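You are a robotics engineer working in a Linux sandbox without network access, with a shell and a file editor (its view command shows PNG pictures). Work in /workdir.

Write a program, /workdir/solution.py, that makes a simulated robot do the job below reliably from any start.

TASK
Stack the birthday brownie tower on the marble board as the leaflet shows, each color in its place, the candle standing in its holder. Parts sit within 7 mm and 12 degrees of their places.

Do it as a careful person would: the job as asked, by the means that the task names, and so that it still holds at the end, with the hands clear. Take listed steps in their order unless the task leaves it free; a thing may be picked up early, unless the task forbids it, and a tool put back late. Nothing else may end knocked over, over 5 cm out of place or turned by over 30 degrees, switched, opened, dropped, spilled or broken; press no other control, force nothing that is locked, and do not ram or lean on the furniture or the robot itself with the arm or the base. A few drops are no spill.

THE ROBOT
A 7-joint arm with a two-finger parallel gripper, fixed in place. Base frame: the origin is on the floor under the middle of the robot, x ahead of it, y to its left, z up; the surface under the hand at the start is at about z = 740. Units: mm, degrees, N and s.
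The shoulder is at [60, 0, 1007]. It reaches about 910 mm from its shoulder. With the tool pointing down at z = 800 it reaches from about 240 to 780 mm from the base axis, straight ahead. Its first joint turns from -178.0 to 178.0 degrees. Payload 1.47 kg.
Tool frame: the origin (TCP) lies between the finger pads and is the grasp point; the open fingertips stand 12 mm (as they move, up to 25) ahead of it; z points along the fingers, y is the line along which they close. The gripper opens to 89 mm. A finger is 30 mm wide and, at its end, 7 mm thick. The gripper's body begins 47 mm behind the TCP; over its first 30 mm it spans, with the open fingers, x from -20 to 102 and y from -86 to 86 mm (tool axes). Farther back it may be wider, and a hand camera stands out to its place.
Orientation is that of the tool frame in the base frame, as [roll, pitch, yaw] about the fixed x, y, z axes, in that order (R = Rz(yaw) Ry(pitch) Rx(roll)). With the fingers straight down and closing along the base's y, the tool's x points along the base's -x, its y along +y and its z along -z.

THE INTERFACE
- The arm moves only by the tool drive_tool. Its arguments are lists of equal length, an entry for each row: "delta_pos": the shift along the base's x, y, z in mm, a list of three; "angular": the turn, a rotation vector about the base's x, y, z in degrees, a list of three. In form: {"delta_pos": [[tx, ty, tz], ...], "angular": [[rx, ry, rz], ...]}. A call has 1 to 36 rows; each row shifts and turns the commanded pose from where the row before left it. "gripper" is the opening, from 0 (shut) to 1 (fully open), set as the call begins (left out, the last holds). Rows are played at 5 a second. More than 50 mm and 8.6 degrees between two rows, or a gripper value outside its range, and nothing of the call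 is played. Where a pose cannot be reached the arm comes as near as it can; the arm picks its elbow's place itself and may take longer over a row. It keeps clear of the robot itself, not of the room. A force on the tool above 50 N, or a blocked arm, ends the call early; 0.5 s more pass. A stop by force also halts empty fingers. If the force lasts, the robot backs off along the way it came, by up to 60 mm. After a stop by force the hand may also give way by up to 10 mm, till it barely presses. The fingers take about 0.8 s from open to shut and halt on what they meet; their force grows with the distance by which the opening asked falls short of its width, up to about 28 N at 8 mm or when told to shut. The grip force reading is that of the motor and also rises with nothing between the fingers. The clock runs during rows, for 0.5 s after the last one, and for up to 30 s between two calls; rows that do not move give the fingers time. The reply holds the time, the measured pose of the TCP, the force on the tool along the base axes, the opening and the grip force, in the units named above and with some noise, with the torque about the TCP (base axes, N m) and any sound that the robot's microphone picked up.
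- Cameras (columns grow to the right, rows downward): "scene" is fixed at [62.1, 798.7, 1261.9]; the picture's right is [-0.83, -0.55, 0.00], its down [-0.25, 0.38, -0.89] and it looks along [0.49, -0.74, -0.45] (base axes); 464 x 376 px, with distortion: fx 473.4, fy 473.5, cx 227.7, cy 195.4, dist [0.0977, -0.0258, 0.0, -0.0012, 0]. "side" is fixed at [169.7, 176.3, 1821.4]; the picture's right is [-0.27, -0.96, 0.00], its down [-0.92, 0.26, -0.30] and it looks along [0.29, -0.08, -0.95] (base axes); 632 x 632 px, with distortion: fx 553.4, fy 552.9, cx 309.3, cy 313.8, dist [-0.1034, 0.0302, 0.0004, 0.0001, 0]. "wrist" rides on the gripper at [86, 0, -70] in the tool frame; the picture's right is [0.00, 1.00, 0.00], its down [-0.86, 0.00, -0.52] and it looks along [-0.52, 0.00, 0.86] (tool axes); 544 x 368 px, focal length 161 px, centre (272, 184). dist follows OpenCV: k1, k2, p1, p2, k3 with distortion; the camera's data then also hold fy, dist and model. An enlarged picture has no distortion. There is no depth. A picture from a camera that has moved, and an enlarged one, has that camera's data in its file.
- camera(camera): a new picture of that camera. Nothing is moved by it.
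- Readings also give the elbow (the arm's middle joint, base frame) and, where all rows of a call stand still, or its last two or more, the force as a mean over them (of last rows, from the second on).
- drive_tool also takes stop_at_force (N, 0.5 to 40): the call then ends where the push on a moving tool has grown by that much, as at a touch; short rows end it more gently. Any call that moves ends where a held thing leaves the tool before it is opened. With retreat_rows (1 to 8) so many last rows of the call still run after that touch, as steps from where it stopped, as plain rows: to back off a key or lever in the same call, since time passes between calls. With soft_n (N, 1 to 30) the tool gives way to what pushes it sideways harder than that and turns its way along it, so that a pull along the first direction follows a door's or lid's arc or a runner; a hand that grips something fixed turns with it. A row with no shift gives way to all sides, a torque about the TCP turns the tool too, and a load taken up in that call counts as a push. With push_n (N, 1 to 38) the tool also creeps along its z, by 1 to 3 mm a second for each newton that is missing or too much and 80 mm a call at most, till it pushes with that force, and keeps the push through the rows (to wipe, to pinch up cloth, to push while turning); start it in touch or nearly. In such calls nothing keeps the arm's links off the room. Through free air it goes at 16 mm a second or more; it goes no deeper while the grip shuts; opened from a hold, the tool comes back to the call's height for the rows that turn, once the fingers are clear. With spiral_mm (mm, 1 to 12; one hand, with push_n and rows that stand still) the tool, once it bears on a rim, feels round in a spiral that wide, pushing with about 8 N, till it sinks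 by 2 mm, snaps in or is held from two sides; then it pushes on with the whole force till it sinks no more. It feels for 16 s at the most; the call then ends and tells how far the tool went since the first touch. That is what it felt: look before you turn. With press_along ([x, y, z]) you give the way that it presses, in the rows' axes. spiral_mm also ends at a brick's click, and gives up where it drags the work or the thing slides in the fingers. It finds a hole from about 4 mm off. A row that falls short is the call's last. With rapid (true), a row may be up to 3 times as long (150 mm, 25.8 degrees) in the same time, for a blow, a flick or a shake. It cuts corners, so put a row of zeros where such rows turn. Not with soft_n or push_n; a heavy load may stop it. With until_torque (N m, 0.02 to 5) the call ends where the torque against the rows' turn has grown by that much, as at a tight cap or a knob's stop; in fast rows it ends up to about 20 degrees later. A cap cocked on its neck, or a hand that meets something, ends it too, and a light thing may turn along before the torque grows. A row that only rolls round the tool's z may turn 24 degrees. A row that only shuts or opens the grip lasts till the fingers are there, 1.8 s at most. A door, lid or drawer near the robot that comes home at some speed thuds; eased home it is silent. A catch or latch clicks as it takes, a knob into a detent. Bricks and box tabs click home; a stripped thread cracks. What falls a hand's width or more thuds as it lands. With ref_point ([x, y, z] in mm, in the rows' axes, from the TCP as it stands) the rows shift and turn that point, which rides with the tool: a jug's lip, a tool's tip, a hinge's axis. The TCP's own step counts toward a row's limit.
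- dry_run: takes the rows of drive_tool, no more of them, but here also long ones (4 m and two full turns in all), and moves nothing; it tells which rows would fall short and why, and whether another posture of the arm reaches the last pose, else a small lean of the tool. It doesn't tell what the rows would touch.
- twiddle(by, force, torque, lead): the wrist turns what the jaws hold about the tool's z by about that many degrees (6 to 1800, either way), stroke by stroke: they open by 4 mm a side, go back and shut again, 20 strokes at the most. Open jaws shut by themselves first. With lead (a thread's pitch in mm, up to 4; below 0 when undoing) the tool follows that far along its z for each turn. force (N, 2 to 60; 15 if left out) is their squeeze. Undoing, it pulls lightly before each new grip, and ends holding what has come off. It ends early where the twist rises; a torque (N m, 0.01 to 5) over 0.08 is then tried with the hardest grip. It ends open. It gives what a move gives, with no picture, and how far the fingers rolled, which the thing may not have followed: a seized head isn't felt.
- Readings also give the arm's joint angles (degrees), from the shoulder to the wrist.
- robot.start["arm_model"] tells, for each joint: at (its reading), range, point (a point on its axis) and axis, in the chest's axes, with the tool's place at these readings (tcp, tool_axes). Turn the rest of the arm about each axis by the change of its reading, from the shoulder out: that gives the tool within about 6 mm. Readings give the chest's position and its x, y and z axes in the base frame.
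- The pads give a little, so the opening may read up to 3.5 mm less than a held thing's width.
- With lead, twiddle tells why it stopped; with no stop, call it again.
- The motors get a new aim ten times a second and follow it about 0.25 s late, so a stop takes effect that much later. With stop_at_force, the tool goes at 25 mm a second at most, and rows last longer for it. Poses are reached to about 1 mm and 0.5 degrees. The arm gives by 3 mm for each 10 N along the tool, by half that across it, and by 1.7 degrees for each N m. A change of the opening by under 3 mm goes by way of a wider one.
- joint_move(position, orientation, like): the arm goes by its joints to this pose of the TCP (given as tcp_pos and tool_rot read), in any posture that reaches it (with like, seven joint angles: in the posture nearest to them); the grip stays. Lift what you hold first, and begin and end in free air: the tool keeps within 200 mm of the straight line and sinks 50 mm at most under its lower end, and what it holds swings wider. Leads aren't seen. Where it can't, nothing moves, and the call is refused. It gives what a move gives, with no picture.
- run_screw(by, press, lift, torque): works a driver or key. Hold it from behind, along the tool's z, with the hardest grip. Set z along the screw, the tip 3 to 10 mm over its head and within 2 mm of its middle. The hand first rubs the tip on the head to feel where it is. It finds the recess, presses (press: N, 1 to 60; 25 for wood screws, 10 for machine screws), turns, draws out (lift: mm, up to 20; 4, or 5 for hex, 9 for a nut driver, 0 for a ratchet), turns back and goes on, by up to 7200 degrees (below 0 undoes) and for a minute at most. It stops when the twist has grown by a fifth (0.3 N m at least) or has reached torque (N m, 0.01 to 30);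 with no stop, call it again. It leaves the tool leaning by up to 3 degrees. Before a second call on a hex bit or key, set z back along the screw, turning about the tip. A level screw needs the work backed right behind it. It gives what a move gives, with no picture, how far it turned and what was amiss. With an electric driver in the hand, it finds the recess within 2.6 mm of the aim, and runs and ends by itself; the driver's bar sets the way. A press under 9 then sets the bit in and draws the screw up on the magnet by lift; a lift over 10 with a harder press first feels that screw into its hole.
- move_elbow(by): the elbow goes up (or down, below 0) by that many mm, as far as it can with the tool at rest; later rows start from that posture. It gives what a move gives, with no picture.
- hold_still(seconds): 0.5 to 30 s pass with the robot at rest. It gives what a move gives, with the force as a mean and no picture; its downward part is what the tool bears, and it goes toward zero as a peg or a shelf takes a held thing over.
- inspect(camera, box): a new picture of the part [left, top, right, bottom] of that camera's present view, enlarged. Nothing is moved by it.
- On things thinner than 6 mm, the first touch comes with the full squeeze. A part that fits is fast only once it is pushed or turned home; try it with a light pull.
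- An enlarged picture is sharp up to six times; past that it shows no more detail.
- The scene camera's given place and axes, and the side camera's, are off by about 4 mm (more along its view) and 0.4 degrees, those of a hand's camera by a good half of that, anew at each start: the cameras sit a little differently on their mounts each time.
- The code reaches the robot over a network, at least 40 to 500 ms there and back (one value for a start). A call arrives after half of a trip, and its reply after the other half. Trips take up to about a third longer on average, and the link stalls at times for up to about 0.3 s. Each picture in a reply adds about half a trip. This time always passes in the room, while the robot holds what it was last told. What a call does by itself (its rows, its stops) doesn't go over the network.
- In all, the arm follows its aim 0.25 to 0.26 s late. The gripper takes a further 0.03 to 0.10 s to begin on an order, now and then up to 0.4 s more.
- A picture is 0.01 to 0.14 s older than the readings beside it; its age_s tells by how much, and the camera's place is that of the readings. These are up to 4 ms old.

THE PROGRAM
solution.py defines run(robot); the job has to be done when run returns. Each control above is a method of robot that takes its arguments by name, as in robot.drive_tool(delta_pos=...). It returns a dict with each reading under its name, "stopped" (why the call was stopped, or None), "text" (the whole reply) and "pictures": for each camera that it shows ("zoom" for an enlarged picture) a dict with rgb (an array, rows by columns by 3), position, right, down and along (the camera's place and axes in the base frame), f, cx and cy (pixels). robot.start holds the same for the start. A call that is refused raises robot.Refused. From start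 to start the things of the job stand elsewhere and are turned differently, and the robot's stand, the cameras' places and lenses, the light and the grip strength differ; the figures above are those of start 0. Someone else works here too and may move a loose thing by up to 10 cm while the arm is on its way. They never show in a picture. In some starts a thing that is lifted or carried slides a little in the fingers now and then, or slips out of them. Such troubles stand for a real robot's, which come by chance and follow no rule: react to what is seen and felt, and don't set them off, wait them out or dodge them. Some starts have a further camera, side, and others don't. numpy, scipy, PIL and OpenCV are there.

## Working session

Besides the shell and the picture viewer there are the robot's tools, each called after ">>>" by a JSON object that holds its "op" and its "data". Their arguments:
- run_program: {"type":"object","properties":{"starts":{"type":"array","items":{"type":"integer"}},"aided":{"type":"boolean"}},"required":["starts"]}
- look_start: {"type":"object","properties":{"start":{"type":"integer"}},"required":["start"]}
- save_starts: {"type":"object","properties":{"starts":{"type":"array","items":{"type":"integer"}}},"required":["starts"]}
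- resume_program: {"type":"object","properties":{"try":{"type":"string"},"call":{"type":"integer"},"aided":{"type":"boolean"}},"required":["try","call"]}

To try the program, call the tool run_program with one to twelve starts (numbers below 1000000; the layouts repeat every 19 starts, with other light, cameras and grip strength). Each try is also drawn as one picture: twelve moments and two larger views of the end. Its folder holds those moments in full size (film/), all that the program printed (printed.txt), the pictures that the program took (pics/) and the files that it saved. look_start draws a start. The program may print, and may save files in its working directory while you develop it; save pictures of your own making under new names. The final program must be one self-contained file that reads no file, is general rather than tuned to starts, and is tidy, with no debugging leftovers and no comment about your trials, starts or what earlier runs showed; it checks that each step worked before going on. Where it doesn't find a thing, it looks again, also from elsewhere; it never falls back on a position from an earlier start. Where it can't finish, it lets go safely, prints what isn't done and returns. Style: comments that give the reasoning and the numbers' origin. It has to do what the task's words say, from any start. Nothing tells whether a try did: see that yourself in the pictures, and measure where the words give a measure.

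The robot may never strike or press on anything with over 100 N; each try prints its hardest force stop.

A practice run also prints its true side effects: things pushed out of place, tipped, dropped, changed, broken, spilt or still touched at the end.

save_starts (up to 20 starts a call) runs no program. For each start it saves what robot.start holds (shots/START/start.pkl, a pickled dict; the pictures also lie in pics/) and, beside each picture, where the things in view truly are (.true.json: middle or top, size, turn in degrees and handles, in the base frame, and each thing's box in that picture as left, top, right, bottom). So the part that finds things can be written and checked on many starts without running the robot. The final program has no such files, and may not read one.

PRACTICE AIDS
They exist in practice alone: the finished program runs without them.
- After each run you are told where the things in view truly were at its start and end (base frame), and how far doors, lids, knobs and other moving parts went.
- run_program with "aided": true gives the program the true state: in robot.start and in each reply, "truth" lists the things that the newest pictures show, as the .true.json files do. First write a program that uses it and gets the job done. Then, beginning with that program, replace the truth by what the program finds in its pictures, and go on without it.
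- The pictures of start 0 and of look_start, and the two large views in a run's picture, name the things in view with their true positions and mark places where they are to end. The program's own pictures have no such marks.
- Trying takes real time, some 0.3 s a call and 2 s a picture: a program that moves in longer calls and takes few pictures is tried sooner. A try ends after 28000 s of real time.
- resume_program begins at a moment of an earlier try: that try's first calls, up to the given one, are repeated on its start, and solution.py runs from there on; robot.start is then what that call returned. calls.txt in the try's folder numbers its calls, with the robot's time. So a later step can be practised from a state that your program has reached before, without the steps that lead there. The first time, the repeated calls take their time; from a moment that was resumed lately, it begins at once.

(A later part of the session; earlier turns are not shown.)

```bash
cd /workdir; cat src/a_shapes.py src/c_arm.py
```

```text
"""Stacks the birthday brownie tower on the marble board, with holder and candle.

The program keeps a model of everything on the table as simple solids. It places each
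solid by fitting its outline to the colours in the pictures, plans the hand's way against
the same solids, and always does the first step of the leaflet that the model shows as
not done. So a thing that was moved or has slipped is simply found and fetched again.

Units: mm, degrees, N. A pose of the hand is [x, y, z, yaw, tilt]: at yaw 0 the fingers
close along y with the camera on the far side, and tilt swings the fingertips towards
the camera's side. The line of closing is always level.
"""
import collections
import copy
import heapq
import itertools
from contextlib import suppress
from functools import partial

import cv2
import numpy as np
from scipy.ndimage import map_coordinates
from scipy.optimize import least_squares, minimize
from scipy.spatial.transform import Rotation

X, Y, Z = np.eye(3)
CORNERS = np.array(list(itertools.product((-1.0, 1.0), repeat=3)))


class Mishap(Exception):
    """A step did not turn out as planned; the text says what was seen or felt."""


# ---------------------------------------------------------------- geometry

def turn(vector):
    """Rotation matrix of a rotation vector in degrees."""
    return cv2.Rodrigues(np.radians(np.asarray(vector, float)))[0]


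def attitude(yaw, tilt):
    return turn(Z * yaw) @ turn(Y * -tilt) @ np.diag([1.0, -1.0, -1.0])


def heading(yaw):
    return turn(Z * yaw)[:, 0]


def bearing(vector):
    return np.degrees(np.arctan2(vector[1], vector[0]))


def wrap(angle, period=360):
    return (angle + period / 2) % period - period / 2


def raised(pose, height):
    return pose + [0, 0, height, 0, 0]


def apart(a, b):
    """Level distance between two points."""
    return np.hypot(a[0] - b[0], a[1] - b[1])


def block(half, bevel=0.0, level=0.0):
    """Corner points of a block with bevelled edges."""
    return np.vstack([CORNERS * (np.array(half) - bevel * (1 - axis)) for axis in (X, Y, Z)]) + Z * level


def lathe(*rings):
    """Points of a convex round solid, from (radius, level) pairs."""
    return np.array([heading(a) * radius + Z * level for radius, level in rings for a in range(0, 360, 20)])


def gap(ours, theirs):
    """Least gap between two lists of boxes (centre, axes, half size), by separating axes."""
    pairs = np.indices((len(ours), len(theirs))).reshape(2, -1)
    (ca, ra, ha), (cb, rb, hb) = ([np.array(field)[index] for field in zip(*boxes)]
                                  for boxes, index in zip((ours, theirs), pairs))
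    rows_a, rows_b = ra.transpose(0, 2, 1), rb.transpose(0, 2, 1)
    crossed = np.cross(rows_a[:, :, None], rows_b[:, None]).reshape(-1, 9, 3)
    axes = np.concatenate([rows_a, rows_b, crossed], axis=1)
    length = np.linalg.norm(axes, axis=2)
    room = (abs(axes @ (cb - ca)[..., None]) - abs(axes @ ra) @ ha[..., None] - abs(axes @ rb) @ hb[..., None])[..., 0]
    return np.where(length > 0.01, room / (length + 1e-9), -np.inf).max(axis=1).min()


# ---------------------------------------------------------------- the things

# Sizes of the kit, as measured in enlarged pictures.
SIDE, HIGH = 42.0, 28.0         # a square
PITCH, CELL = 57.0, 47.0        # the gold outlines on the board
SQUARE_HALF = (SIDE / 2, SIDE / 2, HIGH / 2)
SQUARE = block((20.5, 20.5, 13.6), bevel=1.8)   # its rounded, lumpy outline shows a little smaller
PLAIN = ("fudge", "blondie", "red")
SQUARES = (*PLAIN, "iced")
PINS = ("holder", "candle")
SINK = {"holder": 15.0, "candle": 12.0}         # the peg's length, and the depth of the holder's bore
REST = {"holder": 56.0, "candle": 90.0}         # the least lean at which it lies still; the holder on peg and flange

# For each kind: half its size, and its convex parts with their colours. The origin is the
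# middle and z is up. The holder's flange has its underside at the origin.
KINDS = {
    "fudge": (SQUARE_HALF, [("brown", SQUARE)]),
    "blondie": (SQUARE_HALF, [("yellow", SQUARE)]),
    "red": (SQUARE_HALF, [("red", SQUARE)]),
    "iced": (SQUARE_HALF, [("brown", SQUARE), ("white", block((20, 20, 0.3), level=13.4))]),
    "holder": ((11, 11, 15), [("pink", lathe((0.6, -15), (2, -10), (2, 0))),
                              ("pink", lathe((10.4, 0), (10.4, 2.5))),
                              ("pink", lathe((6.5, 2.5), (6.5, 15)))]),
    "candle": ((3.5, 3.5, 30), [("blue", lathe((2.5, -30), (3.3, -29), (3.3, 25.5), (1, 30)))]),
    "hole": ((3.7, 3.7, 0), [("dark", lathe((3.7, 0)))]),
    "stand": ((50, 20, 11), [("yellow", block((50, 20, 11)))]),
    "board": ((105, 105, 9), [("white", block((105, 105, 9)))]),
    # An A3 card that leans back by 30 degrees on a folded foot; its box takes in all behind it.
    "leaflet": ((80, 210, 148.5), [("white", np.array([(x, y, z) for y in (-210, 210)
                                                       for x, z in ((-80, -148.5), (-80, 148.5), (80, -56))]))]),
}

# The leaflet's steps 2 to 6 in their order: kind, steps of the grid away from the robot
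# and to its left, layer.
PLAN = [("fudge", 0, 0, 0),
        ("blondie", 1, 0, 0), ("blondie", -1, 0, 0), ("blondie", 0, 1, 0), ("blondie", 0, -1, 0),
        ("fudge", 1, 1, 0), ("fudge", 1, -1, 0), ("fudge", -1, 1, 0), ("fudge", -1, -1, 0),
        ("fudge", 0.5, 0.5, 1), ("red", 0.5, -0.5, 1), ("fudge", -0.5, -0.5, 1), ("red", -0.5, 0.5, 1),
        ("iced", 0, 0, 2)]


class Body:
    """A thing of some kind at some place."""

    def __init__(self, kind, centre, axes=np.eye(3), floor=-np.inf):
        self.kind, self.centre, self.axes = kind, np.array(centre, float), axes
        self.half = np.array(KINDS[kind][0], float)
        self.floor = floor      # what is below this level is stuck in a hole, out of sight
        self.match = 0.0        # of the last fit: overlap of outline and colour, 0 to 1
        self.seen = 0.0         # of the last fit: the share of the outline that the best view had in sight
        self.sure = False       # whether it is known how it lies

    def moved(self, shift, spin=(0, 0, 0)):
        other = copy.copy(self)
        other.centre, other.axes = self.centre + shift, turn(spin) @ self.axes
        return other

    def relative(self, position, axes):
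        """The body in the frame of a tool at that place."""
        return Body(self.kind, axes.T @ (self.centre - position), axes.T @ self.axes)

    def become(self, other):
        vars(self).update(vars(other))

    def parts(self):
        return [(colour, np.maximum(points @ self.axes.T + self.centre, [-np.inf, -np.inf, self.floor]))
                for colour, points in KINDS[self.kind][1]]

    @property
    def points(self):
        return np.vstack([points for _, points in self.parts()])

    def along(self, level):
        """The point on its own upright axis at this level."""
        return self.centre + self.axes[:, 2] * level

    @property
    def mouth(self):
        """The middle of its upper face."""
        return self.along(self.half[2])

    @property
    def box(self):
        return self.centre, self.axes, self.half

    @property
    def top(self):
        return self.centre[2] + abs(self.axes[2]) @ self.half

    @property
    def bottom(self):
        return max(2 * self.centre[2] - self.top, self.floor)

    @property
    def yaw(self):
        return bearing(self.axes[:, 0])

    @property
    def lean(self):
        """Angle from upright."""
        return np.degrees(np.arccos(np.clip(self.axes[2, 2], -1, 1)))


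# ---------------------------------------------------------------- the hand

ASKEW = 0.4     # the sine of the angle up to which closing pads surely swivel a thing into line


def fingertip(width):
    """How far the fingertips stand ahead of the TCP at this opening; they move on an arc."""
    return np.interp(width, [0, 12, 42, 50, 60, 89], [25, 25.3, 24, 23.2, 21.2, 12.5])


def upright_tilt(load):
    """The tool's tilt at which a load, given in the tool's frame, stands upright."""
    up = load.axes[:, 2]
    return np.degrees(np.arctan2(up[0], -up[2]))


def plantable(load):
    """Whether a pin that is held like this can be planted: it lies square to the pads, its foot stands
    clear of them, and righting it tilts neither the camera nor the forearm down to the table."""
    foot, up = load.along(-load.half[2]), load.axes[:, 2]
    clear = min(([x, 0, fingertip(12)] - foot) @ up for x in (-15, 15))
    return clear > SINK[load.kind] - 2 and abs(up[1]) < ASKEW and -35 < upright_tilt(load) < 67


def hand_boxes(position, axes, width):
    """The hand as boxes, measured in side views: those that the wrist camera can see, and those behind it."""
    tip, inner = fingertip(width), width / 2
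    finger = [(15, 0, 7, tip - 42, tip),            # blade
              (10, 0, 14, tip - 42, tip - 7.5),     # rib on its back
              (15, 2, 22, tip - 55, tip - 30),      # knuckle
              (15, 6, 45, -47, tip - 50)]           # link
    spans = [((-x, side * (inner + y0), z0), (x, side * (inner + y1), z1))
             for x, y0, y1, z0, z1 in finger for side in (1, -1)]
    spans.append(((-20, -45, -55), (20, 45, -38)))  # palm
    elbows = 55 + 0.35 * width
    behind = [((-10, -elbows, -85), (10, elbows, -35)),     # the links' outer joints
              ((-38, -52, -280), (38, 52, -55)),            # body and wrist
              ((-57, -18, -125), (108, 18, -58))]           # the camera on its stalk, and a box opposite
    return [[(position + axes @ np.mean(span, axis=0), axes, abs(np.subtract(*span)) / 2) for span in group]
            for group in (spans, behind)]


# ---------------------------------------------------------------- the arm

class Arm:
    """Moves the hand through poses and takes its pictures."""
    OPEN = 89.0
    HOME = np.array([430.0, 0.0, 1020.0, 0.0, 0.0])

    def __init__(self, robot):
        self.robot, self.state = robot, robot.start
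        picture = robot.start["pictures"]["wrist"]
        # The wrist camera in the tool's frame; calibrating corrects both.
        self.lens = self.axes.T @ (picture["position"] - self.position)
        self.sight = Rotation.from_matrix(self.camera_axes(picture) @ self.axes).as_matrix()
        self.white = {}
        self.aim, self.aim_axes = np.r_[self.position, 0, 0], self.axes     # the commanded pose, from which rows count

    @staticmethod
    def camera_axes(picture):
        return np.array([picture["right"], picture["down"], picture["along"]])

    @property
    def position(self):
        return np.array(self.state["tcp_pos"], float)

    @property
    def axes(self):
        return Rotation.from_euler("xyz", self.state["tool_rot"], degrees=True).as_matrix()

    @property
    def width(self):
        return self.state["gripper_width"]

    @property
    def wound(self):
        """Where two joints turn about nearly the same line, 1 and 3 or 5 and 7, they creep in
        opposite ways, till one of them is at its end."""
        angles = self.state["joint angles"]
        return abs(angles[2]) > 60 or abs(angles[4]) > 90

    @staticmethod
    def stretched(pose):
        """Whether the wrist, 250 mm behind the TCP, is in the last 10 mm of its reach from the
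        shoulder, where the joints may not follow a small step."""
        return np.linalg.norm(pose[:3] - attitude(*pose[3:])[:, 2] * 250 - [60, 0, 1007]) > 717

    def unfold(self):
        """Goes home, to the posture with the elbow up and joints 1, 3, 5 and 7 in the middle."""
        self.state = self.robot.joint_move(position=self.HOME[:3].tolist(), orientation=[180, 0, 0],
                                           like=[0, -20, 0, 130, 0, 70, 0])
        self.aim, self.aim_axes = self.HOME.copy(), attitude(0, 0)

    def waypoints(self, targets, step, swing):
        poses = [self.aim]
        for target, length in zip(targets, np.broadcast_to(step, len(targets))):
            change = target - poses[-1]
            count = int(np.ceil(max(np.linalg.norm(change[:3]) / length, np.linalg.norm(change[3:]) / swing, 1)))
            poses += list(poses[-1] + change * np.arange(1, count + 1)[:, None] / count)
        return poses[1:]

    def rows(self, poses):
        axes = [self.aim_axes] + [attitude(*pose[3:]) for pose in poses]
        turns = Rotation.from_matrix([after @ before.T for before, after in zip(axes, axes[1:])])
        return {"delta_pos": np.diff([self.aim] + poses, axis=0)[:, :3].tolist(),
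                "angular": turns.as_rotvec(degrees=True).tolist()}

    def can_reach(self, targets):
        return not self.robot.dry_run(**self.rows(self.waypoints(targets, 150, 30)[:36])).get("would fall short")

    def move(self, *targets, step=45, rest=2, opening=None, feel=None):
        """Goes through these poses in straight lines; step is the mm a row, for all or for each (a row
        may have 50 mm and 8.6 degrees). With feel (N) it stops at a touch and then returns True."""
        poses = self.waypoints(targets, step, 8)
        poses += [(poses or [self.aim])[-1]] * rest     # the arm follows late and needs these rows to settle
        options = {} if opening is None else {"gripper": opening / self.OPEN}
        if feel:
            options["stop_at_force"] = feel
        for first in range(0, len(poses), 36):
            batch = poses[first:first + 36]
            self.state = self.robot.drive_tool(**self.rows(batch), **options)
            self.aim, self.aim_axes = batch[-1].copy(), attitude(*batch[-1][3:])
            stopped = self.state["stopped"]
            if stopped:
                touched = feel and "as was asked" in stopped
                self.take_aim(batch[0][3], keep_line=touched)
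                if touched:
                    return True
                raise Mishap(stopped)
        # After a fast move the arm stays up to 4 mm from its aim; a slow one brings it within 1 mm.
        if np.linalg.norm(self.position - self.aim[:3]) > 10 or "out of reach" in self.state["text"]:
            self.take_aim(self.aim[3])
            raise Mishap("the arm fell short of its goal")
        return False

    def take_aim(self, yaw, keep_line=False):
        """After a stop the commanded pose is known only from the readings."""
        if keep_line:
            self.aim[2] = self.position[2]
            return
        self.state = self.robot.hold_still(seconds=0.5)
        self.aim_axes = self.axes
        yaw += wrap(bearing(self.axes[:, 1]) + 90 - yaw)
        fingers = self.axes[:, 2]
        self.aim = np.r_[self.position, yaw, np.degrees(np.arctan2(fingers @ heading(yaw), -fingers[2]))]

    def grip(self, opening):
        self.move(rest=1, opening=opening)

    def look(self, point=None, radius=None, camera="wrist"):
        """A new view, enlarged to show about this radius (mm) round the point."""
        def view_of(picture):
            if camera == "wrist":
                place = self.position + self.axes @ self.lens, self.sight @ self.axes.T
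            else:
                place = picture["position"], self.camera_axes(picture)
            return View(picture, *place, self.white.get(camera), hand_boxes(self.position, self.axes, self.width)[0])

        if point is None:
            return view_of(self.robot.camera(camera=camera)["pictures"][camera])
        whole = view_of(self.robot.start["pictures"][camera])
        size = np.array(whole.rgb.shape[1::-1])
        half = size / 2 * np.clip(radius * whole.scale(point) / (size[1] / 2), 1 / 6, 1)    # sharp up to six times
        middle = np.clip(whole.project(point), half, size - half)
        box = [int(round(edge)) for edge in (*(middle - half), *(middle + half))]
        return view_of(self.robot.inspect(camera=camera, box=box)["pictures"]["zoom"])

    def facing(self, point, yaw, tilt, distance, ahead=8):
        """The pose that has the point at this distance from the camera, so many degrees
        above the picture's middle, where the fingers don't hide it."""
        ray = self.sight[2] * np.cos(np.radians(ahead)) - self.sight[1] * np.sin(np.radians(ahead))
        return np.r_[point - attitude(yaw, tilt) @ (self.lens + ray * distance), yaw, tilt]
```

```bash
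cd /workdir; cat src/b_sight.py
```

```text
# ---------------------------------------------------------------- sight

# Colours, taken relative to the board's white paper so that light and colour cast drop out:
# u = log(red / green), v = log(green / blue), light = log(red). Each limit lies midway
# between the colours it parts (table u -0.17, v -0.14; parchment 0.05, 0.15; fudge 0.11 to
# 0.36, up to 0.2; blondie and wood 0.2, 0.4; red 0.5 and more, 0; pink 0.6, -0.3; candle
# -0.4 and less in both). A pixel has the colour where all the margins are above zero.
COLOURS = {
    "brown": lambda u, v, light: (u - 0.08, 0.47 - u, v + 0.12, (-0.5 - light) / 4,
                                  0.6 * u + 0.035 - v + 0.1 * np.clip(-1.3 - light, 0, 2)),
    "yellow": lambda u, v, light: (u - 0.09, 0.5 - u, v - 0.23, v - 0.6 * u - 0.1),
    "red": lambda u, v, light: (u - 0.45, v + 0.17),
    "white": lambda u, v, light: (u + v + 0.15 + light.clip(0), 0.1 - u, 0.085 - v, (light + 1.1) / 4),
    "pink": lambda u, v, light: (u - 0.22, -0.1 - v),
    "blue": lambda u, v, light: ((-0.55 - u - v) / 2,),
    "table": lambda u, v, light: (-0.15 - u - v, u + v + 0.6),
    "dark": lambda u, v, light: ((-1.3 - light) / 8,),
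}
SOFTNESS = 0.04     # about the grain of u and v in dark places

# Ways in which a fit may shift (first three) and turn a body, each with its first step.
SLIDE = [[4, 0, 0, 0, 0, 0], [0, 4, 0, 0, 0, 0]]
RISE = [[0, 0, 4, 0, 0, 0]]
SPIN = [[0, 0, 0, 0, 0, 8]]
TIP = [[0, 0, 0, 8, 0, 0], [0, 0, 0, 0, 8, 0]]


class View:
    """A picture with its camera's place. The camera's axes are the rows right, down, along."""

    def __init__(self, picture, position, axes, white, hand=()):
        self.rgb = cv2.GaussianBlur(picture["rgb"].astype(np.float32), (0, 0), 0.8)
        self.position, self.axes, self.white = position, axes, white
        self.hand = [CORNERS * half @ turned.T + centre for centre, turned, half in hand]
        self.f = picture["f"]
        self.middle = np.array([picture["cx"], picture["cy"]]) - 0.5    # pixel centres are at whole numbers
        self.maps = {}

    def project(self, points):
        local = (points - self.position) @ self.axes.T
        return local[..., :2] / np.maximum(local[..., 2:], 1.0) * self.f + self.middle

    def cast(self, pixels, level):
        """Where the rays through these pixels meet a level plane."""
        rays = np.c_[(pixels - self.middle) / self.f, np.ones(len(pixels))] @ self.axes
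        return self.position + rays * ((level - self.position[2]) / rays[:, 2:])

    def distance(self, point):
        return np.linalg.norm(point - self.position)

    def scale(self, point):
        """Pixels to the mm at this point."""
        return self.f / max((point - self.position) @ self.axes[2], 20.0)

    def sample(self, image, points):
        """The image's values where these points show; 0 outside the picture."""
        pixels = self.project(points)
        return map_coordinates(image, [pixels[..., 1], pixels[..., 0]], order=1)

    def logs(self):
        red, green, blue = np.moveaxis(np.log((self.rgb + 4) / (self.white + 4)), 2, 0).astype(np.float32)
        return red - green, green - blue, red

    def colour(self, name):
        """+1 where a pixel has that colour, -1 where it has not."""
        if name not in self.maps:
            self.maps[name] = np.clip(np.min(COLOURS[name](*self.logs()), axis=0) / SOFTNESS, -1, 1)
        return self.maps[name]

    def cover(self, solids, margin=0.0):
        """Mask of the pixels that these convex solids cover, widened by a margin in mm."""
        mask = np.zeros(self.rgb.shape[:2], np.uint8)
        for points in solids:
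            # What lies behind the camera is cut off, 10 mm in front of the lens.
            depth = (points - self.position) @ self.axes[2] - 10
            i, j = np.nonzero((depth[:, None] > 0) & (depth <= 0))
            cuts = points[i] + (points[j] - points[i]) * (depth[i] / (depth[i] - depth[j]))[:, None]
            points = np.vstack([points[depth > 0], cuts])
            if len(points):
                hull = cv2.convexHull(np.rint(self.project(points)).astype(np.int32))
                cv2.fillConvexPoly(mask, hull, 1)
                cv2.polylines(mask, [hull], True, 1, int(np.clip(2 * margin * self.scale(points.mean(axis=0)), 1, 60)))
        return mask > 0

    def evidence(self, name, others, body=None):
        """The colour's map, cleared where it says nothing about the body: on the hand, on
        other things of that colour, and where things in front may hide it."""
        def in_front(other):
            nearer = self.distance(other.centre) < self.distance(body.centre)
            return other.top > body.bottom + 4 and (nearer or other.bottom > body.top - 4)

        votes = self.colour(name).copy()
        fronts = [other for other in others if body is not None and in_front(other)]
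        hidden = self.cover([points for other in fronts for _, points in other.parts()], 1)
        votes[hidden] = np.maximum(votes[hidden], 0)
        explained = np.zeros(votes.shape, bool)
        printed = body is None or body.kind not in PINS     # the leaflet shows all, but the pins only as specks
        for other in sorted(others, key=lambda other: (other.bottom // 12, -self.distance(other.centre))):
            for colour, points in other.parts():
                if colour == name or (printed and other.kind == "leaflet"):
                    explained |= self.cover([points], 2)
                else:
                    explained &= ~self.cover([points])
        votes[explained & (votes > 0)] = 0
        votes[self.cover(self.hand, 0.3)] = 0
        return votes


class Window:
    """The part of a view round one body, resampled so that every fit costs about the same."""
    SIZE = 160

    def __init__(self, view, body, others, margin):
        self.view = view
        self.colours = sorted({colour for colour, _ in KINDS[body.kind][1]})
        pixels = view.project(body.points)
        limit = view.rgb.shape[1::-1]
        low, high = np.clip(pixels.min(axis=0), 0, limit), np.clip(pixels.max(axis=0), 0, limit)
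        span = max(high - low) + 2 * margin * view.scale(body.centre)
        self.corner, self.zoom = (low + high - span) / 2, self.SIZE / span
        warp = np.c_[np.eye(2), -self.corner] * self.zoom
        self.votes = np.dstack([cv2.warpAffine(view.evidence(name, others, body), warp, (self.SIZE, self.SIZE))
                                for name in self.colours])
        self.area = max(self.paint(body).sum(), 100.0)

    def paint(self, body):
        """The body as it would show, a layer for each colour, the nearer parts on top."""
        canvas = np.zeros(self.votes.shape, np.uint8)
        parts = body.parts()
        if len(self.colours) > 1:
            parts.sort(key=lambda part: -self.view.distance(part[1].mean(axis=0)))
        for colour, points in parts:
            sixteenths = (self.view.project(points) - self.corner) * self.zoom * 16
            cv2.fillConvexPoly(canvas, cv2.convexHull(sixteenths.astype(np.int32)),
                               [255 * (name == colour) for name in self.colours], cv2.LINE_AA, 4)
        return canvas * np.float32(1 / 255)

    def score(self, body):
        return np.vdot(self.paint(body), self.votes) / self.area

    def tally(self, body):
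        """Areas: coloured inside the outline, in sight inside it, coloured just outside it."""
        inside = self.paint(body)
        reach = 2 * int(max(2, 6 * self.view.scale(body.centre) * self.zoom)) + 1
        whole = inside.sum(axis=2)
        ring = (cv2.dilate(whole, np.ones((reach, reach))) - whole)[..., None]
        coloured = np.maximum(self.votes, 0)
        return np.sum([inside * coloured, inside * abs(self.votes), ring * coloured], axis=(1, 2, 3)) / self.area


def fit(guesses, views, others, freedoms, margin=15, stiffness=0.001):
    """Moves a body, from the most promising of these guesses, till its outline best covers its colour
    in all the views. It searches about the margin (mm); the stiffness keeps it where the views can't tell."""
    windows = [Window(view, guesses[0], others, margin) for view in views]
    freedoms = np.array(freedoms, float)

    def settle(guess, size, fineness):
        def placed(steps):
            return guess.moved(*np.split(steps @ freedoms, 2))

        def cost(steps):
            body = placed(steps)
            return stiffness * steps @ steps - np.mean([window.score(body) for window in windows])

        steps = np.zeros(len(freedoms))
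        for spread in size:     # a fresh simplex gets the search out of a narrow valley
            simplex = steps + spread * np.vstack([np.zeros_like(steps), np.eye(len(steps))])
            best = minimize(cost, steps, method="Nelder-Mead",
                            options={"initial_simplex": simplex, "xatol": fineness, "fatol": 1.0})
            steps = best.x
        return best.fun, placed(steps)

    if len(guesses) > 1:
        guesses = [min((settle(guess, [1.5], 0.15) for guess in guesses), key=lambda outcome: outcome[0])[1]]
    body = settle(guesses[0], [1.0, -0.4], 0.02)[1]
    coloured, in_sight, spilt = np.transpose([window.tally(body) for window in windows])
    body.match, body.seen = coloured.sum() / (in_sight.sum() + spilt.sum() + 1e-6), in_sight.max()
    return body


def crust_side(square, views, others):
    """Above 0 if the crust is on the square's own upper face, below 0 if it is on the opposite
    one. The darkest third of a crust is a net of cracks, in pieces of 20 mm and more across;
    that of any other face is specks, in clumps of less than 15 mm."""
    steps = np.arange(-17, 17.1, 0.5)
    votes = []
    for view, side in itertools.product(views, (1, -1)):
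        middle = square.along(side * HIGH / 2)
        face = middle + steps[:, None, None] * square.axes[:, 0] + steps[:, None] * square.axes[:, 1]
        frontal = side * square.axes[:, 2] @ (view.position - middle) > 0.55 * view.distance(middle)
        if frontal and view.sample(view.evidence(square.parts()[0][0], others, square), face).mean() > 0.5:
            dark = cv2.morphologyEx(view.sample(view.logs()[2], face), cv2.MORPH_BLACKHAT, np.ones((9, 9)))
            pieces = cv2.connectedComponentsWithStats(np.uint8(dark >= np.percentile(dark, 70)))[2]
            *_, width, height, area = pieces[1:].T
            votes.append(side * (np.average(np.hypot(width, height) / 2, weights=area) - 17.5))
    return np.mean(votes or [0])


def wick_side(candle, views):
    """Above 0 if the wick is at the candle's own upper end. That end tapers over about 2.5 mm against
    1 mm at the foot, and beyond it the wick stands out from what lies 1.5 mm to either side."""
    step = 0.25
    levels, offsets = np.arange(20, 35.5, step), np.arange(-3.5, 3.6, step)
    vote = 0.0
    for view, side in itertools.product(views, (1, -1)):
        across = np.cross(candle.axes[:, 2], candle.centre - view.position)
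        end = candle.along(side * levels[:, None])[:, None] + offsets[:, None] * across / np.linalg.norm(across)
        width = (view.sample(view.colour("blue"), end) > 0).mean(axis=1)
        light = view.sample(view.logs()[2], end[levels > 31.5]).mean(axis=0)
        ridge = abs(light[6:-6] - (light[:-12] + light[12:]) / 2)[2:-2].max()
        vote += side * (step * np.sum((width > 0.25) & (width < 0.75)) + 3 * ridge)
    return vote


def level_grid(xs, ys, level):
    """An array of points in a level plane, by x and y."""
    return np.stack(np.meshgrid(xs, ys, float(level), indexing="ij"), -1)[:, :, 0]


def peaks(views, colours, others, size, levels):
    """Yields the places where all views show a patch of these colours, best first."""
    cell = 3.0
    grid = level_grid(np.arange(330, 1000, cell), np.arange(-620, 620, cell), 0)    # as far as the arm reaches
    votes = [np.max([view.evidence(name, others) for name in colours], axis=0).clip(0) for view in views]
    width = int(size / cell) | 1
    layers = []
    for level in levels:
        total = sum(cv2.remap(vote, view.project(grid + Z * level).astype(np.float32), None, cv2.INTER_LINEAR)
                    for view, vote in zip(views, votes))
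        # Rays through like things in a row also meet in the air, so the lower place counts more.
        layers.append(cv2.blur(total / len(views), (width, width)) * (1 - 0.001 * (level - levels[0])))
    layers = np.array(layers)
    while layers.max() > 0.5 / len(views):
        k, i, j = np.unravel_index(layers.argmax(), layers.shape)
        yield grid[i, j] + Z * levels[k]
        layers[:, np.linalg.norm(grid - grid[i, j], axis=2) < 30] = -1


def find_board(view, table):
    """The board is the white square frame, 210 mm across, with no white just outside it."""
    cell = 4.0
    grid = level_grid(np.arange(250, 1000, cell), np.arange(-450, 450, cell), table + 18)
    white = view.sample(view.colour("white"), grid)
    offsets = (np.moveaxis(np.indices((81, 81)), 0, 2) - 40) * cell
    outcomes = []
    for yaw in range(-45, 45, 5):
        ring = abs(offsets @ turn(Z * yaw)[:2, :2]).max(axis=2)
        frame, outside = (ring > 82) & (ring < 102), (ring > 108) & (ring < 118)
        score = cv2.filter2D(white, -1, frame / frame.sum() - outside / outside.sum())
        outcomes.append((score.max(), yaw, score.argmax()))
    _, yaw, index = max(outcomes)
    return fit([Body("board", grid.reshape(-1, 3)[index] - Z * 9, turn(Z * yaw))], [view], [], SLIDE + SPIN)


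def grid_marks():
    """Points on the gold outlines and the directions across them, in the board's frame."""
    cells, sides = (-PITCH, 0, PITCH), (-CELL / 2, CELL / 2)
    marks = np.array([(a + side, b + step, 9)
                      for a, b, side, step in itertools.product(cells, cells, sides, range(-16, 17, 8))])
    return np.vstack([marks, marks[:, [1, 0, 2]]]), np.repeat([X, Y], len(marks), axis=0)


def find_marks(view, board):
    """Finds the gold outlines near where the board should have them: (which marks, pixels)."""
    marks, across = grid_marks()
    offsets = np.arange(-16, 16.01, 0.25)
    lines = marks[:, None] + across[:, None] * offsets[:, None]
    gold = view.logs()[1]
    gold[view.cover(view.hand, 3)] = np.nan
    profile = np.mean([view.sample(gold, (lines + np.cross(across, Z)[:, None] * step) @ board.axes.T + board.centre)
                       for step in (-3, -1.5, 0, 1.5, 3)], axis=0)
    # A line is yellower than the paper 2 mm to either side of it.
    ridge = np.nan_to_num(profile - np.maximum(np.roll(profile, 8, 1), np.roll(profile, -8, 1))).clip(0)
    ridge[:, abs(offsets) > 14] = 0
    # Lines are only 10 mm apart, so all of one direction first vote on a common shift.
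    for group in (across[:, 0] == 1, across[:, 1] == 1):
        common = offsets[np.convolve(ridge[group].sum(axis=0), np.hanning(13), "same").argmax()]
        ridge[group] *= abs(offsets - common) < 4
    found = ridge.max(axis=1) > max(0.012, 0.2 * np.percentile(ridge.max(axis=1), 80))
    weights = (ridge - 0.3 * ridge.max(axis=1, keepdims=True)).clip(0)[found]
    spots = marks[found] + across[found] * (weights @ offsets / weights.sum(axis=1))[:, None]
    return found, view.project(spots @ board.axes.T + board.centre)


def paper_colour(view, board):
    """The colour of the paper on the empty board, which stands for white."""
    spots = level_grid(np.arange(-70, 71, 7), np.arange(-70, 71, 7), 9) @ board.axes.T + board.centre
    return np.array([np.median(view.sample(view.rgb[..., k], spots)) for k in range(3)])
```

>>> {"op": "run_program", "data": {"starts": [200,201,202,203,204,205]}}

```text
start 200: the program ran to its end; ended at 496 s after 352 calls; force stops 0; side effects: none; picture: runs/031_start200/film.png
truly, at the start (base frame, mm): marble board middle [575.0, -4.0, 749.0], turned -88.0 degrees; fudge brownie middle [500.0, 249.0, 758.0], turned -70.0 degrees; blondie middle [565.0, -342.0, 758.0], turned -86.0 degrees; blondie middle [447.0, 385.0, 758.0], turned -67.0 degrees; blondie middle [484.0, -274.0, 758.0], turned -88.0 degrees; blondie middle [597.0, 208.0, 758.0], turned -72.0 degrees; fudge brownie middle [555.0, -196.0, 758.0], turned -83.0 degrees; fudge brownie middle [544.0, 344.0, 758.0], turned -67.0 degrees; fudge brownie middle [489.0, -347.0, 758.0], turned -86.0 degrees; fudge brownie middle [474.0, 317.0, 758.0], turned -66.0 degrees; red velvet square middle [494.0, -420.0, 758.0], turned -86.0 degrees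; fudge brownie middle [571.0, 276.0, 758.0], turned -64.0 degrees; fudge brownie middle [560.0, -269.0, 758.0], turned -89.0 degrees; red velvet square middle [479.0, -202.0, 758.0], turned -86.0 degrees; iced square middle [526.0, 180.0, 758.0], turned -69.0 degrees; candle holder middle [751.0, -178.0, 762.0], turned -65.0 degrees
truly, at the end (base frame, mm): marble board middle [575.0, -4.0, 749.0], turned -88.0 degrees; fudge brownie middle [631.0, 58.0, 772.0], turned -88.0 degrees; blondie middle [573.0, 51.0, 772.0], turned 2.0 degrees; blondie middle [577.0, -61.0, 772.0], turned 2.0 degrees; blondie middle [518.0, -7.0, 772.0], turned -88.0 degrees; blondie middle [632.0, -2.0, 772.0], turned -88.0 degrees; fudge brownie middle [635.0, -63.0, 772.0], turned -88.0 degrees; fudge brownie middle [605.0, 25.0, 800.0], turned -88.0 degrees; fudge brownie middle [548.0, -34.0, 800.0], turned -88.0 degrees; fudge brownie middle [521.0, -66.0, 772.0], turned -88.0 degrees; red velvet square middle [546.0, 23.0, 800.0], turned 2.0 degrees; fudge brownie middle [576.0, -4.0, 772.0], turned -88.0 degrees; fudge brownie middle [517.0, 54.0, 772.0], turned -88.0 degrees; red velvet square middle [605.0, -31.0, 800.0], turned 2.0 degrees; iced square middle [573.0, -6.0, 828.0], turned -88.0 degrees; candle holder middle [573.0, -7.0, 842.0], turned -13.0 degrees
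The tower stands, with holder and candle.

start 201: the program ran to its end; ended at 672 s after 410 calls; force stops 0; side effects: none; picture: runs/031_start201/film.png
truly, at the start (base frame, mm): marble board middle [582.0, 2.0, 749.0], turned -83.0 degrees; fudge brownie middle [449.0, 282.0, 758.0], turned -108.0 degrees; blondie middle [547.0, -344.0, 758.0], turned -83.0 degrees; blondie middle [491.0, 422.0, 758.0], turned -105.0 degrees; blondie middle [463.0, -280.0, 758.0], turned -86.0 degrees; blondie middle [501.0, 191.0, 758.0], turned -110.0 degrees; fudge brownie middle [531.0, -199.0, 758.0], turned -81.0 degrees; fudge brownie middle [543.0, 330.0, 758.0], turned -105.0 degrees; fudge brownie middle [472.0, -353.0, 758.0], turned -83.0 degrees; fudge brownie middle [470.0, 352.0, 758.0], turned -103.0 degrees; red velvet square middle [480.0, -425.0, 758.0], turned -83.0 degrees; fudge brownie middle [522.0, 261.0, 758.0], turned -102.0 degrees; fudge brownie middle [539.0, -272.0, 758.0], turned -86.0 degrees; red velvet square middle [455.0, -208.0, 758.0], turned -83.0 degrees; iced square middle [429.0, 212.0, 758.0], turned -107.0 degrees; candle holder middle [770.0, -123.0, 762.0], turned -118.0 degrees
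truly, at the end (base frame, mm): marble board middle [582.0, 2.0, 749.0], turned -83.0 degrees; fudge brownie middle [607.0, 33.0, 800.0], turned -84.0 degrees; blondie middle [575.0, 60.0, 772.0], turned -174.0 degrees; blondie middle [588.0, -54.0, 772.0], turned -174.0 degrees; blondie middle [525.0, -7.0, 772.0], turned -84.0 degrees; blondie middle [638.0, 9.0, 772.0], turned -84.0 degrees; fudge brownie middle [583.0, 1.0, 772.0], turned -84.0 degrees; fudge brownie middle [528.0, -61.0, 772.0], turned -174.0 degrees; fudge brownie middle [519.0, 56.0, 772.0], turned -84.0 degrees; fudge brownie middle [558.0, -30.0, 800.0], turned -84.0 degrees; red velvet square middle [552.0, 30.0, 800.0], turned -84.0 degrees; fudge brownie middle [646.0, -51.0, 772.0], turned -84.0 degrees; fudge brownie middle [632.0, 66.0, 772.0], turned -84.0 degrees; red velvet square middle [612.0, -24.0, 800.0], turned -174.0 degrees; iced square middle [581.0, 4.0, 828.0], turned -174.0 degrees; candle holder middle [582.0, 3.0, 842.0], turned -117.0 degrees
Looking again (Mishap): the fingers met something on their way down to the fudge
The tower stands, with holder and candle.

start 202: the program ran to its end; ended at 738 s after 464 calls; force stops 0; side effects: none; picture: runs/031_start202/film.png
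truly, at the start (base frame, mm): marble board middle [629.0, 18.0, 749.0], turned -89.0 degrees; fudge brownie middle [612.0, 271.0, 758.0], turned -73.0 degrees; blondie middle [529.0, -357.0, 758.0], turned -110.0 degrees; blondie middle [566.0, 409.0, 758.0], turned -70.0 degrees; blondie middle [483.0, -262.0, 758.0], turned -112.0 degrees; blondie middle [707.0, 225.0, 758.0], turned -75.0 degrees; fudge brownie middle [579.0, -220.0, 758.0], turned -107.0 degrees; fudge brownie middle [661.0, 364.0, 758.0], turned -70.0 degrees; fudge brownie middle [458.0, -331.0, 758.0], turned -110.0 degrees; fudge brownie middle [589.0, 340.0, 758.0], turned -69.0 degrees; red velvet square middle [433.0, -400.0, 758.0], turned -109.0 degrees; fudge brownie middle [684.0, 295.0, 758.0], turned -67.0 degrees; fudge brownie middle [554.0, -288.0, 758.0], turned -113.0 degrees; red velvet square middle [508.0, -194.0, 758.0], turned -109.0 degrees; iced square middle [635.0, 202.0, 758.0], turned -72.0 degrees; candle holder middle [767.0, -167.0, 762.0], turned -73.0 degrees
truly, at the end (base frame, mm): marble board middle [629.0, 18.0, 749.0], turned -89.0 degrees; fudge brownie middle [692.0, -36.0, 772.0], turned 2.0 degrees; blondie middle [630.0, -37.0, 772.0], turned -177.0 degrees; blondie middle [626.0, 73.0, 772.0], turned 2.0 degrees; blondie middle [571.0, 16.0, 772.0], turned -88.0 degrees; blondie middle [684.0, 20.0, 772.0], turned -88.0 degrees; fudge brownie middle [630.0, 18.0, 772.0], turned -87.0 degrees; fudge brownie middle [575.0, -41.0, 772.0], turned -88.0 degrees; fudge brownie middle [656.0, 47.0, 800.0], turned -87.0 degrees; fudge brownie middle [570.0, 76.0, 772.0], turned -88.0 degrees; red velvet square middle [599.0, 48.0, 800.0], turned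 -88.0 degrees; fudge brownie middle [602.0, -12.0, 800.0], turned 2.0 degrees; fudge brownie middle [685.0, 80.0, 772.0], turned -87.0 degrees; red velvet square middle [658.0, -9.0, 800.0], turned -178.0 degrees; iced square middle [629.0, 18.0, 828.0], turned -88.0 degrees; candle holder middle [630.0, 17.0, 842.0], turned -32.0 degrees
Looking again (Mishap): the fingers met something on their way down to the fudge
Looking again (Mishap): the arm fell short of its goal
Looking again (Mishap): the arm fell short of its goal
The tower stands, with holder and candle.

start 203: the program ran to its end; ended at 518 s after 339 calls; force stops 0; side effects: none; picture: runs/031_start203/film.png
truly, at the start (base frame, mm): marble board middle [629.0, 12.0, 749.0], turned -86.0 degrees; fudge brownie middle [574.0, 280.0, 758.0], turned -81.0 degrees; blondie middle [522.0, -342.0, 758.0], turned -91.0 degrees; blondie middle [547.0, 423.0, 758.0], turned -78.0 degrees; blondie middle [447.0, -267.0, 758.0], turned -93.0 degrees; blondie middle [662.0, 222.0, 758.0], turned -83.0 degrees; fudge brownie middle [525.0, -196.0, 758.0], turned -88.0 degrees; fudge brownie middle [635.0, 365.0, 758.0], turned -78.0 degrees; fudge brownie middle [446.0, -340.0, 758.0], turned -91.0 degrees; fudge brownie middle [561.0, 352.0, 758.0], turned -76.0 degrees; red velvet square middle [444.0, -413.0, 758.0], turned -91.0 degrees; fudge brownie middle [649.0, 294.0, 758.0], turned -75.0 degrees; fudge brownie middle [523.0, -269.0, 758.0], turned -94.0 degrees; red velvet square middle [449.0, -194.0, 758.0], turned -91.0 degrees; iced square middle [587.0, 208.0, 758.0], turned -80.0 degrees; candle holder middle [715.0, -157.0, 762.0], turned -56.0 degrees
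truly, at the end (base frame, mm): marble board middle [629.0, 12.0, 749.0], turned -86.0 degrees; fudge brownie middle [691.0, -43.0, 772.0], turned -86.0 degrees; blondie middle [625.0, 71.0, 772.0], turned -175.0 degrees; blondie middle [634.0, -46.0, 772.0], turned 4.0 degrees; blondie middle [571.0, 8.0, 772.0], turned -86.0 degrees; blondie middle [684.0, 17.0, 772.0], turned -86.0 degrees; fudge brownie middle [682.0, 77.0, 772.0], turned -85.0 degrees; fudge brownie middle [657.0, 44.0, 800.0], turned -86.0 degrees; fudge brownie middle [605.0, -21.0, 800.0], turned 4.0 degrees; fudge brownie middle [578.0, -51.0, 772.0], turned -86.0 degrees; red velvet square middle [600.0, 42.0, 800.0], turned -86.0 degrees; fudge brownie middle [630.0, 12.0, 772.0], turned -86.0 degrees; fudge brownie middle [569.0, 68.0, 772.0], turned -85.0 degrees; red velvet square middle [660.0, -15.0, 800.0], turned -176.0 degrees; iced square middle [628.0, 12.0, 828.0], turned -86.0 degrees; candle holder middle [628.0, 12.0, 842.0], turned 2.0 degrees
The tower stands, with holder and candle.

start 204: the program ran to its end; ended at 559 s after 336 calls; force stops 0; side effects: none; picture: runs/031_start204/film.png
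truly, at the start (base frame, mm): marble board middle [578.0, -6.0, 749.0], turned -93.0 degrees; fudge brownie middle [573.0, 294.0, 758.0], turned -85.0 degrees; blondie middle [601.0, -325.0, 758.0], turned -74.0 degrees; blondie middle [558.0, 439.0, 758.0], turned -82.0 degrees; blondie middle [508.0, -276.0, 758.0], turned -76.0 degrees; blondie middle [656.0, 229.0, 758.0], turned -88.0 degrees; fudge brownie middle [561.0, -185.0, 758.0], turned -71.0 degrees; fudge brownie middle [641.0, 375.0, 758.0], turned -82.0 degrees; fudge brownie middle [528.0, -346.0, 758.0], turned -74.0 degrees; fudge brownie middle [565.0, 367.0, 758.0], turned -81.0 degrees; red velvet square middle [548.0, -416.0, 758.0], turned -74.0 degrees; fudge brownie middle [649.0, 302.0, 758.0], turned -79.0 degrees; fudge brownie middle [581.0, -255.0, 758.0], turned -77.0 degrees; red velvet square middle [488.0, -206.0, 758.0], turned -73.0 degrees; iced square middle [580.0, 222.0, 758.0], turned -84.0 degrees; candle holder middle [872.0, -45.0, 762.0], turned -101.0 degrees
truly, at the end (base frame, mm): marble board middle [578.0, -6.0, 749.0], turned -93.0 degrees; fudge brownie middle [631.0, -69.0, 772.0], turned -93.0 degrees; blondie middle [582.0, 50.0, 772.0], turned -3.0 degrees; blondie middle [574.0, -63.0, 772.0], turned -93.0 degrees; blondie middle [519.0, -2.0, 772.0], turned -94.0 degrees; blondie middle [636.0, -9.0, 772.0], turned -93.0 degrees; fudge brownie middle [578.0, -6.0, 772.0], turned -93.0 degrees; fudge brownie middle [610.0, 21.0, 800.0], turned -93.0 degrees; fudge brownie middle [550.0, -34.0, 800.0], turned -93.0 degrees; fudge brownie middle [520.0, -62.0, 772.0], turned -94.0 degrees; red velvet square middle [552.0, 27.0, 800.0], turned -93.0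 degrees; fudge brownie middle [641.0, 51.0, 772.0], turned -93.0 degrees; fudge brownie middle [525.0, 57.0, 772.0], turned -93.0 degrees; red velvet square middle [604.0, -35.0, 800.0], turned -3.0 degrees; iced square middle [580.0, -6.0, 828.0], turned -93.0 degrees; candle holder middle [581.0, -7.0, 842.0], turned -162.0 degrees
The tower stands, with holder and candle.

start 205: the program ran to its end; ended at 553 s after 348 calls; force stops 0; side effects: none; picture: runs/031_start205/film.png
truly, at the start (base frame, mm): marble board middle [618.0, 20.0, 749.0], turned -89.0 degrees; fudge brownie middle [633.0, 266.0, 758.0], turned -81.0 degrees; blondie middle [557.0, -338.0, 758.0], turned -83.0 degrees; blondie middle [607.0, 409.0, 758.0], turned -78.0 degrees; blondie middle [473.0, -274.0, 758.0], turned -86.0 degrees; blondie middle [721.0, 208.0, 758.0], turned -83.0 degrees; fudge brownie middle [541.0, -193.0, 758.0], turned -81.0 degrees; fudge brownie middle [694.0, 351.0, 758.0], turned -78.0 degrees; fudge brownie middle [481.0, -346.0, 758.0], turned -83.0 degrees; fudge brownie middle [620.0, 338.0, 758.0], turned -76.0 degrees; red velvet square middle [490.0, -419.0, 758.0], turned -83.0 degrees; fudge brownie middle [708.0, 280.0, 758.0], turned -75.0 degrees; fudge brownie middle [549.0, -265.0, 758.0], turned -87.0 degrees; red velvet square middle [465.0, -201.0, 758.0], turned -83.0 degrees; iced square middle [646.0, 194.0, 758.0], turned -80.0 degrees; candle holder middle [703.0, -218.0, 762.0], turned -92.0 degrees
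truly, at the end (base frame, mm): marble board middle [618.0, 20.0, 749.0], turned -89.0 degrees; fudge brownie middle [619.0, 20.0, 772.0], turned -90.0 degrees; blondie middle [619.0, -39.0, 772.0], turned 0.0 degrees; blondie middle [618.0, 75.0, 772.0], turned 0.0 degrees; blondie middle [559.0, 20.0, 772.0], turned -90.0 degrees; blondie middle [673.0, 20.0, 772.0], turned -89.0 degrees; fudge brownie middle [676.0, -40.0, 772.0], turned -89.0 degrees; fudge brownie middle [591.0, -9.0, 800.0], turned -90.0 degrees; fudge brownie middle [646.0, 49.0, 800.0], turned -90.0 degrees; fudge brownie middle [561.0, 80.0, 772.0], turned -90.0 degrees; red velvet square middle [591.0, 52.0, 800.0], turned -90.0 degrees; fudge brownie middle [676.0, 81.0, 772.0], turned -90.0 degrees; fudge brownie middle [562.0, -40.0, 772.0], turned -90.0 degrees; red velvet square middle [647.0, -8.0, 800.0], turned 0.0 degrees; iced square middle [617.0, 20.0, 828.0], turned -90.0 degrees; candle holder middle [617.0, 20.0, 842.0], turned -30.0 degrees
The tower stands, with holder and candle.
```

```bash
cd /workdir; ls runs/031_start200 runs/031_start200/film; head -5 runs/031_start200/calls.txt | cut -c1-200; cat runs/031_start200/printed.txt; cp solution.py dev/good6_final.py
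```

```text
runs/031_start200:
calls.txt
film
film.png
pics
printed.txt
solution.py

runs/031_start200/film:
00_0s.png
01_25s.png
02_49s.png
03_77s.png
04_99s.png
05_125s.png
06_166s.png
07_209s.png
08_260s.png
09_323s.png
10_400s.png
11_496s.png
1 3.5 s joint_move
2 5.8 s drive_tool
3 5.9 s inspect
4 6.1 s inspect
5 9.8 s drive_tool
The tower stands, with holder and candle.
```

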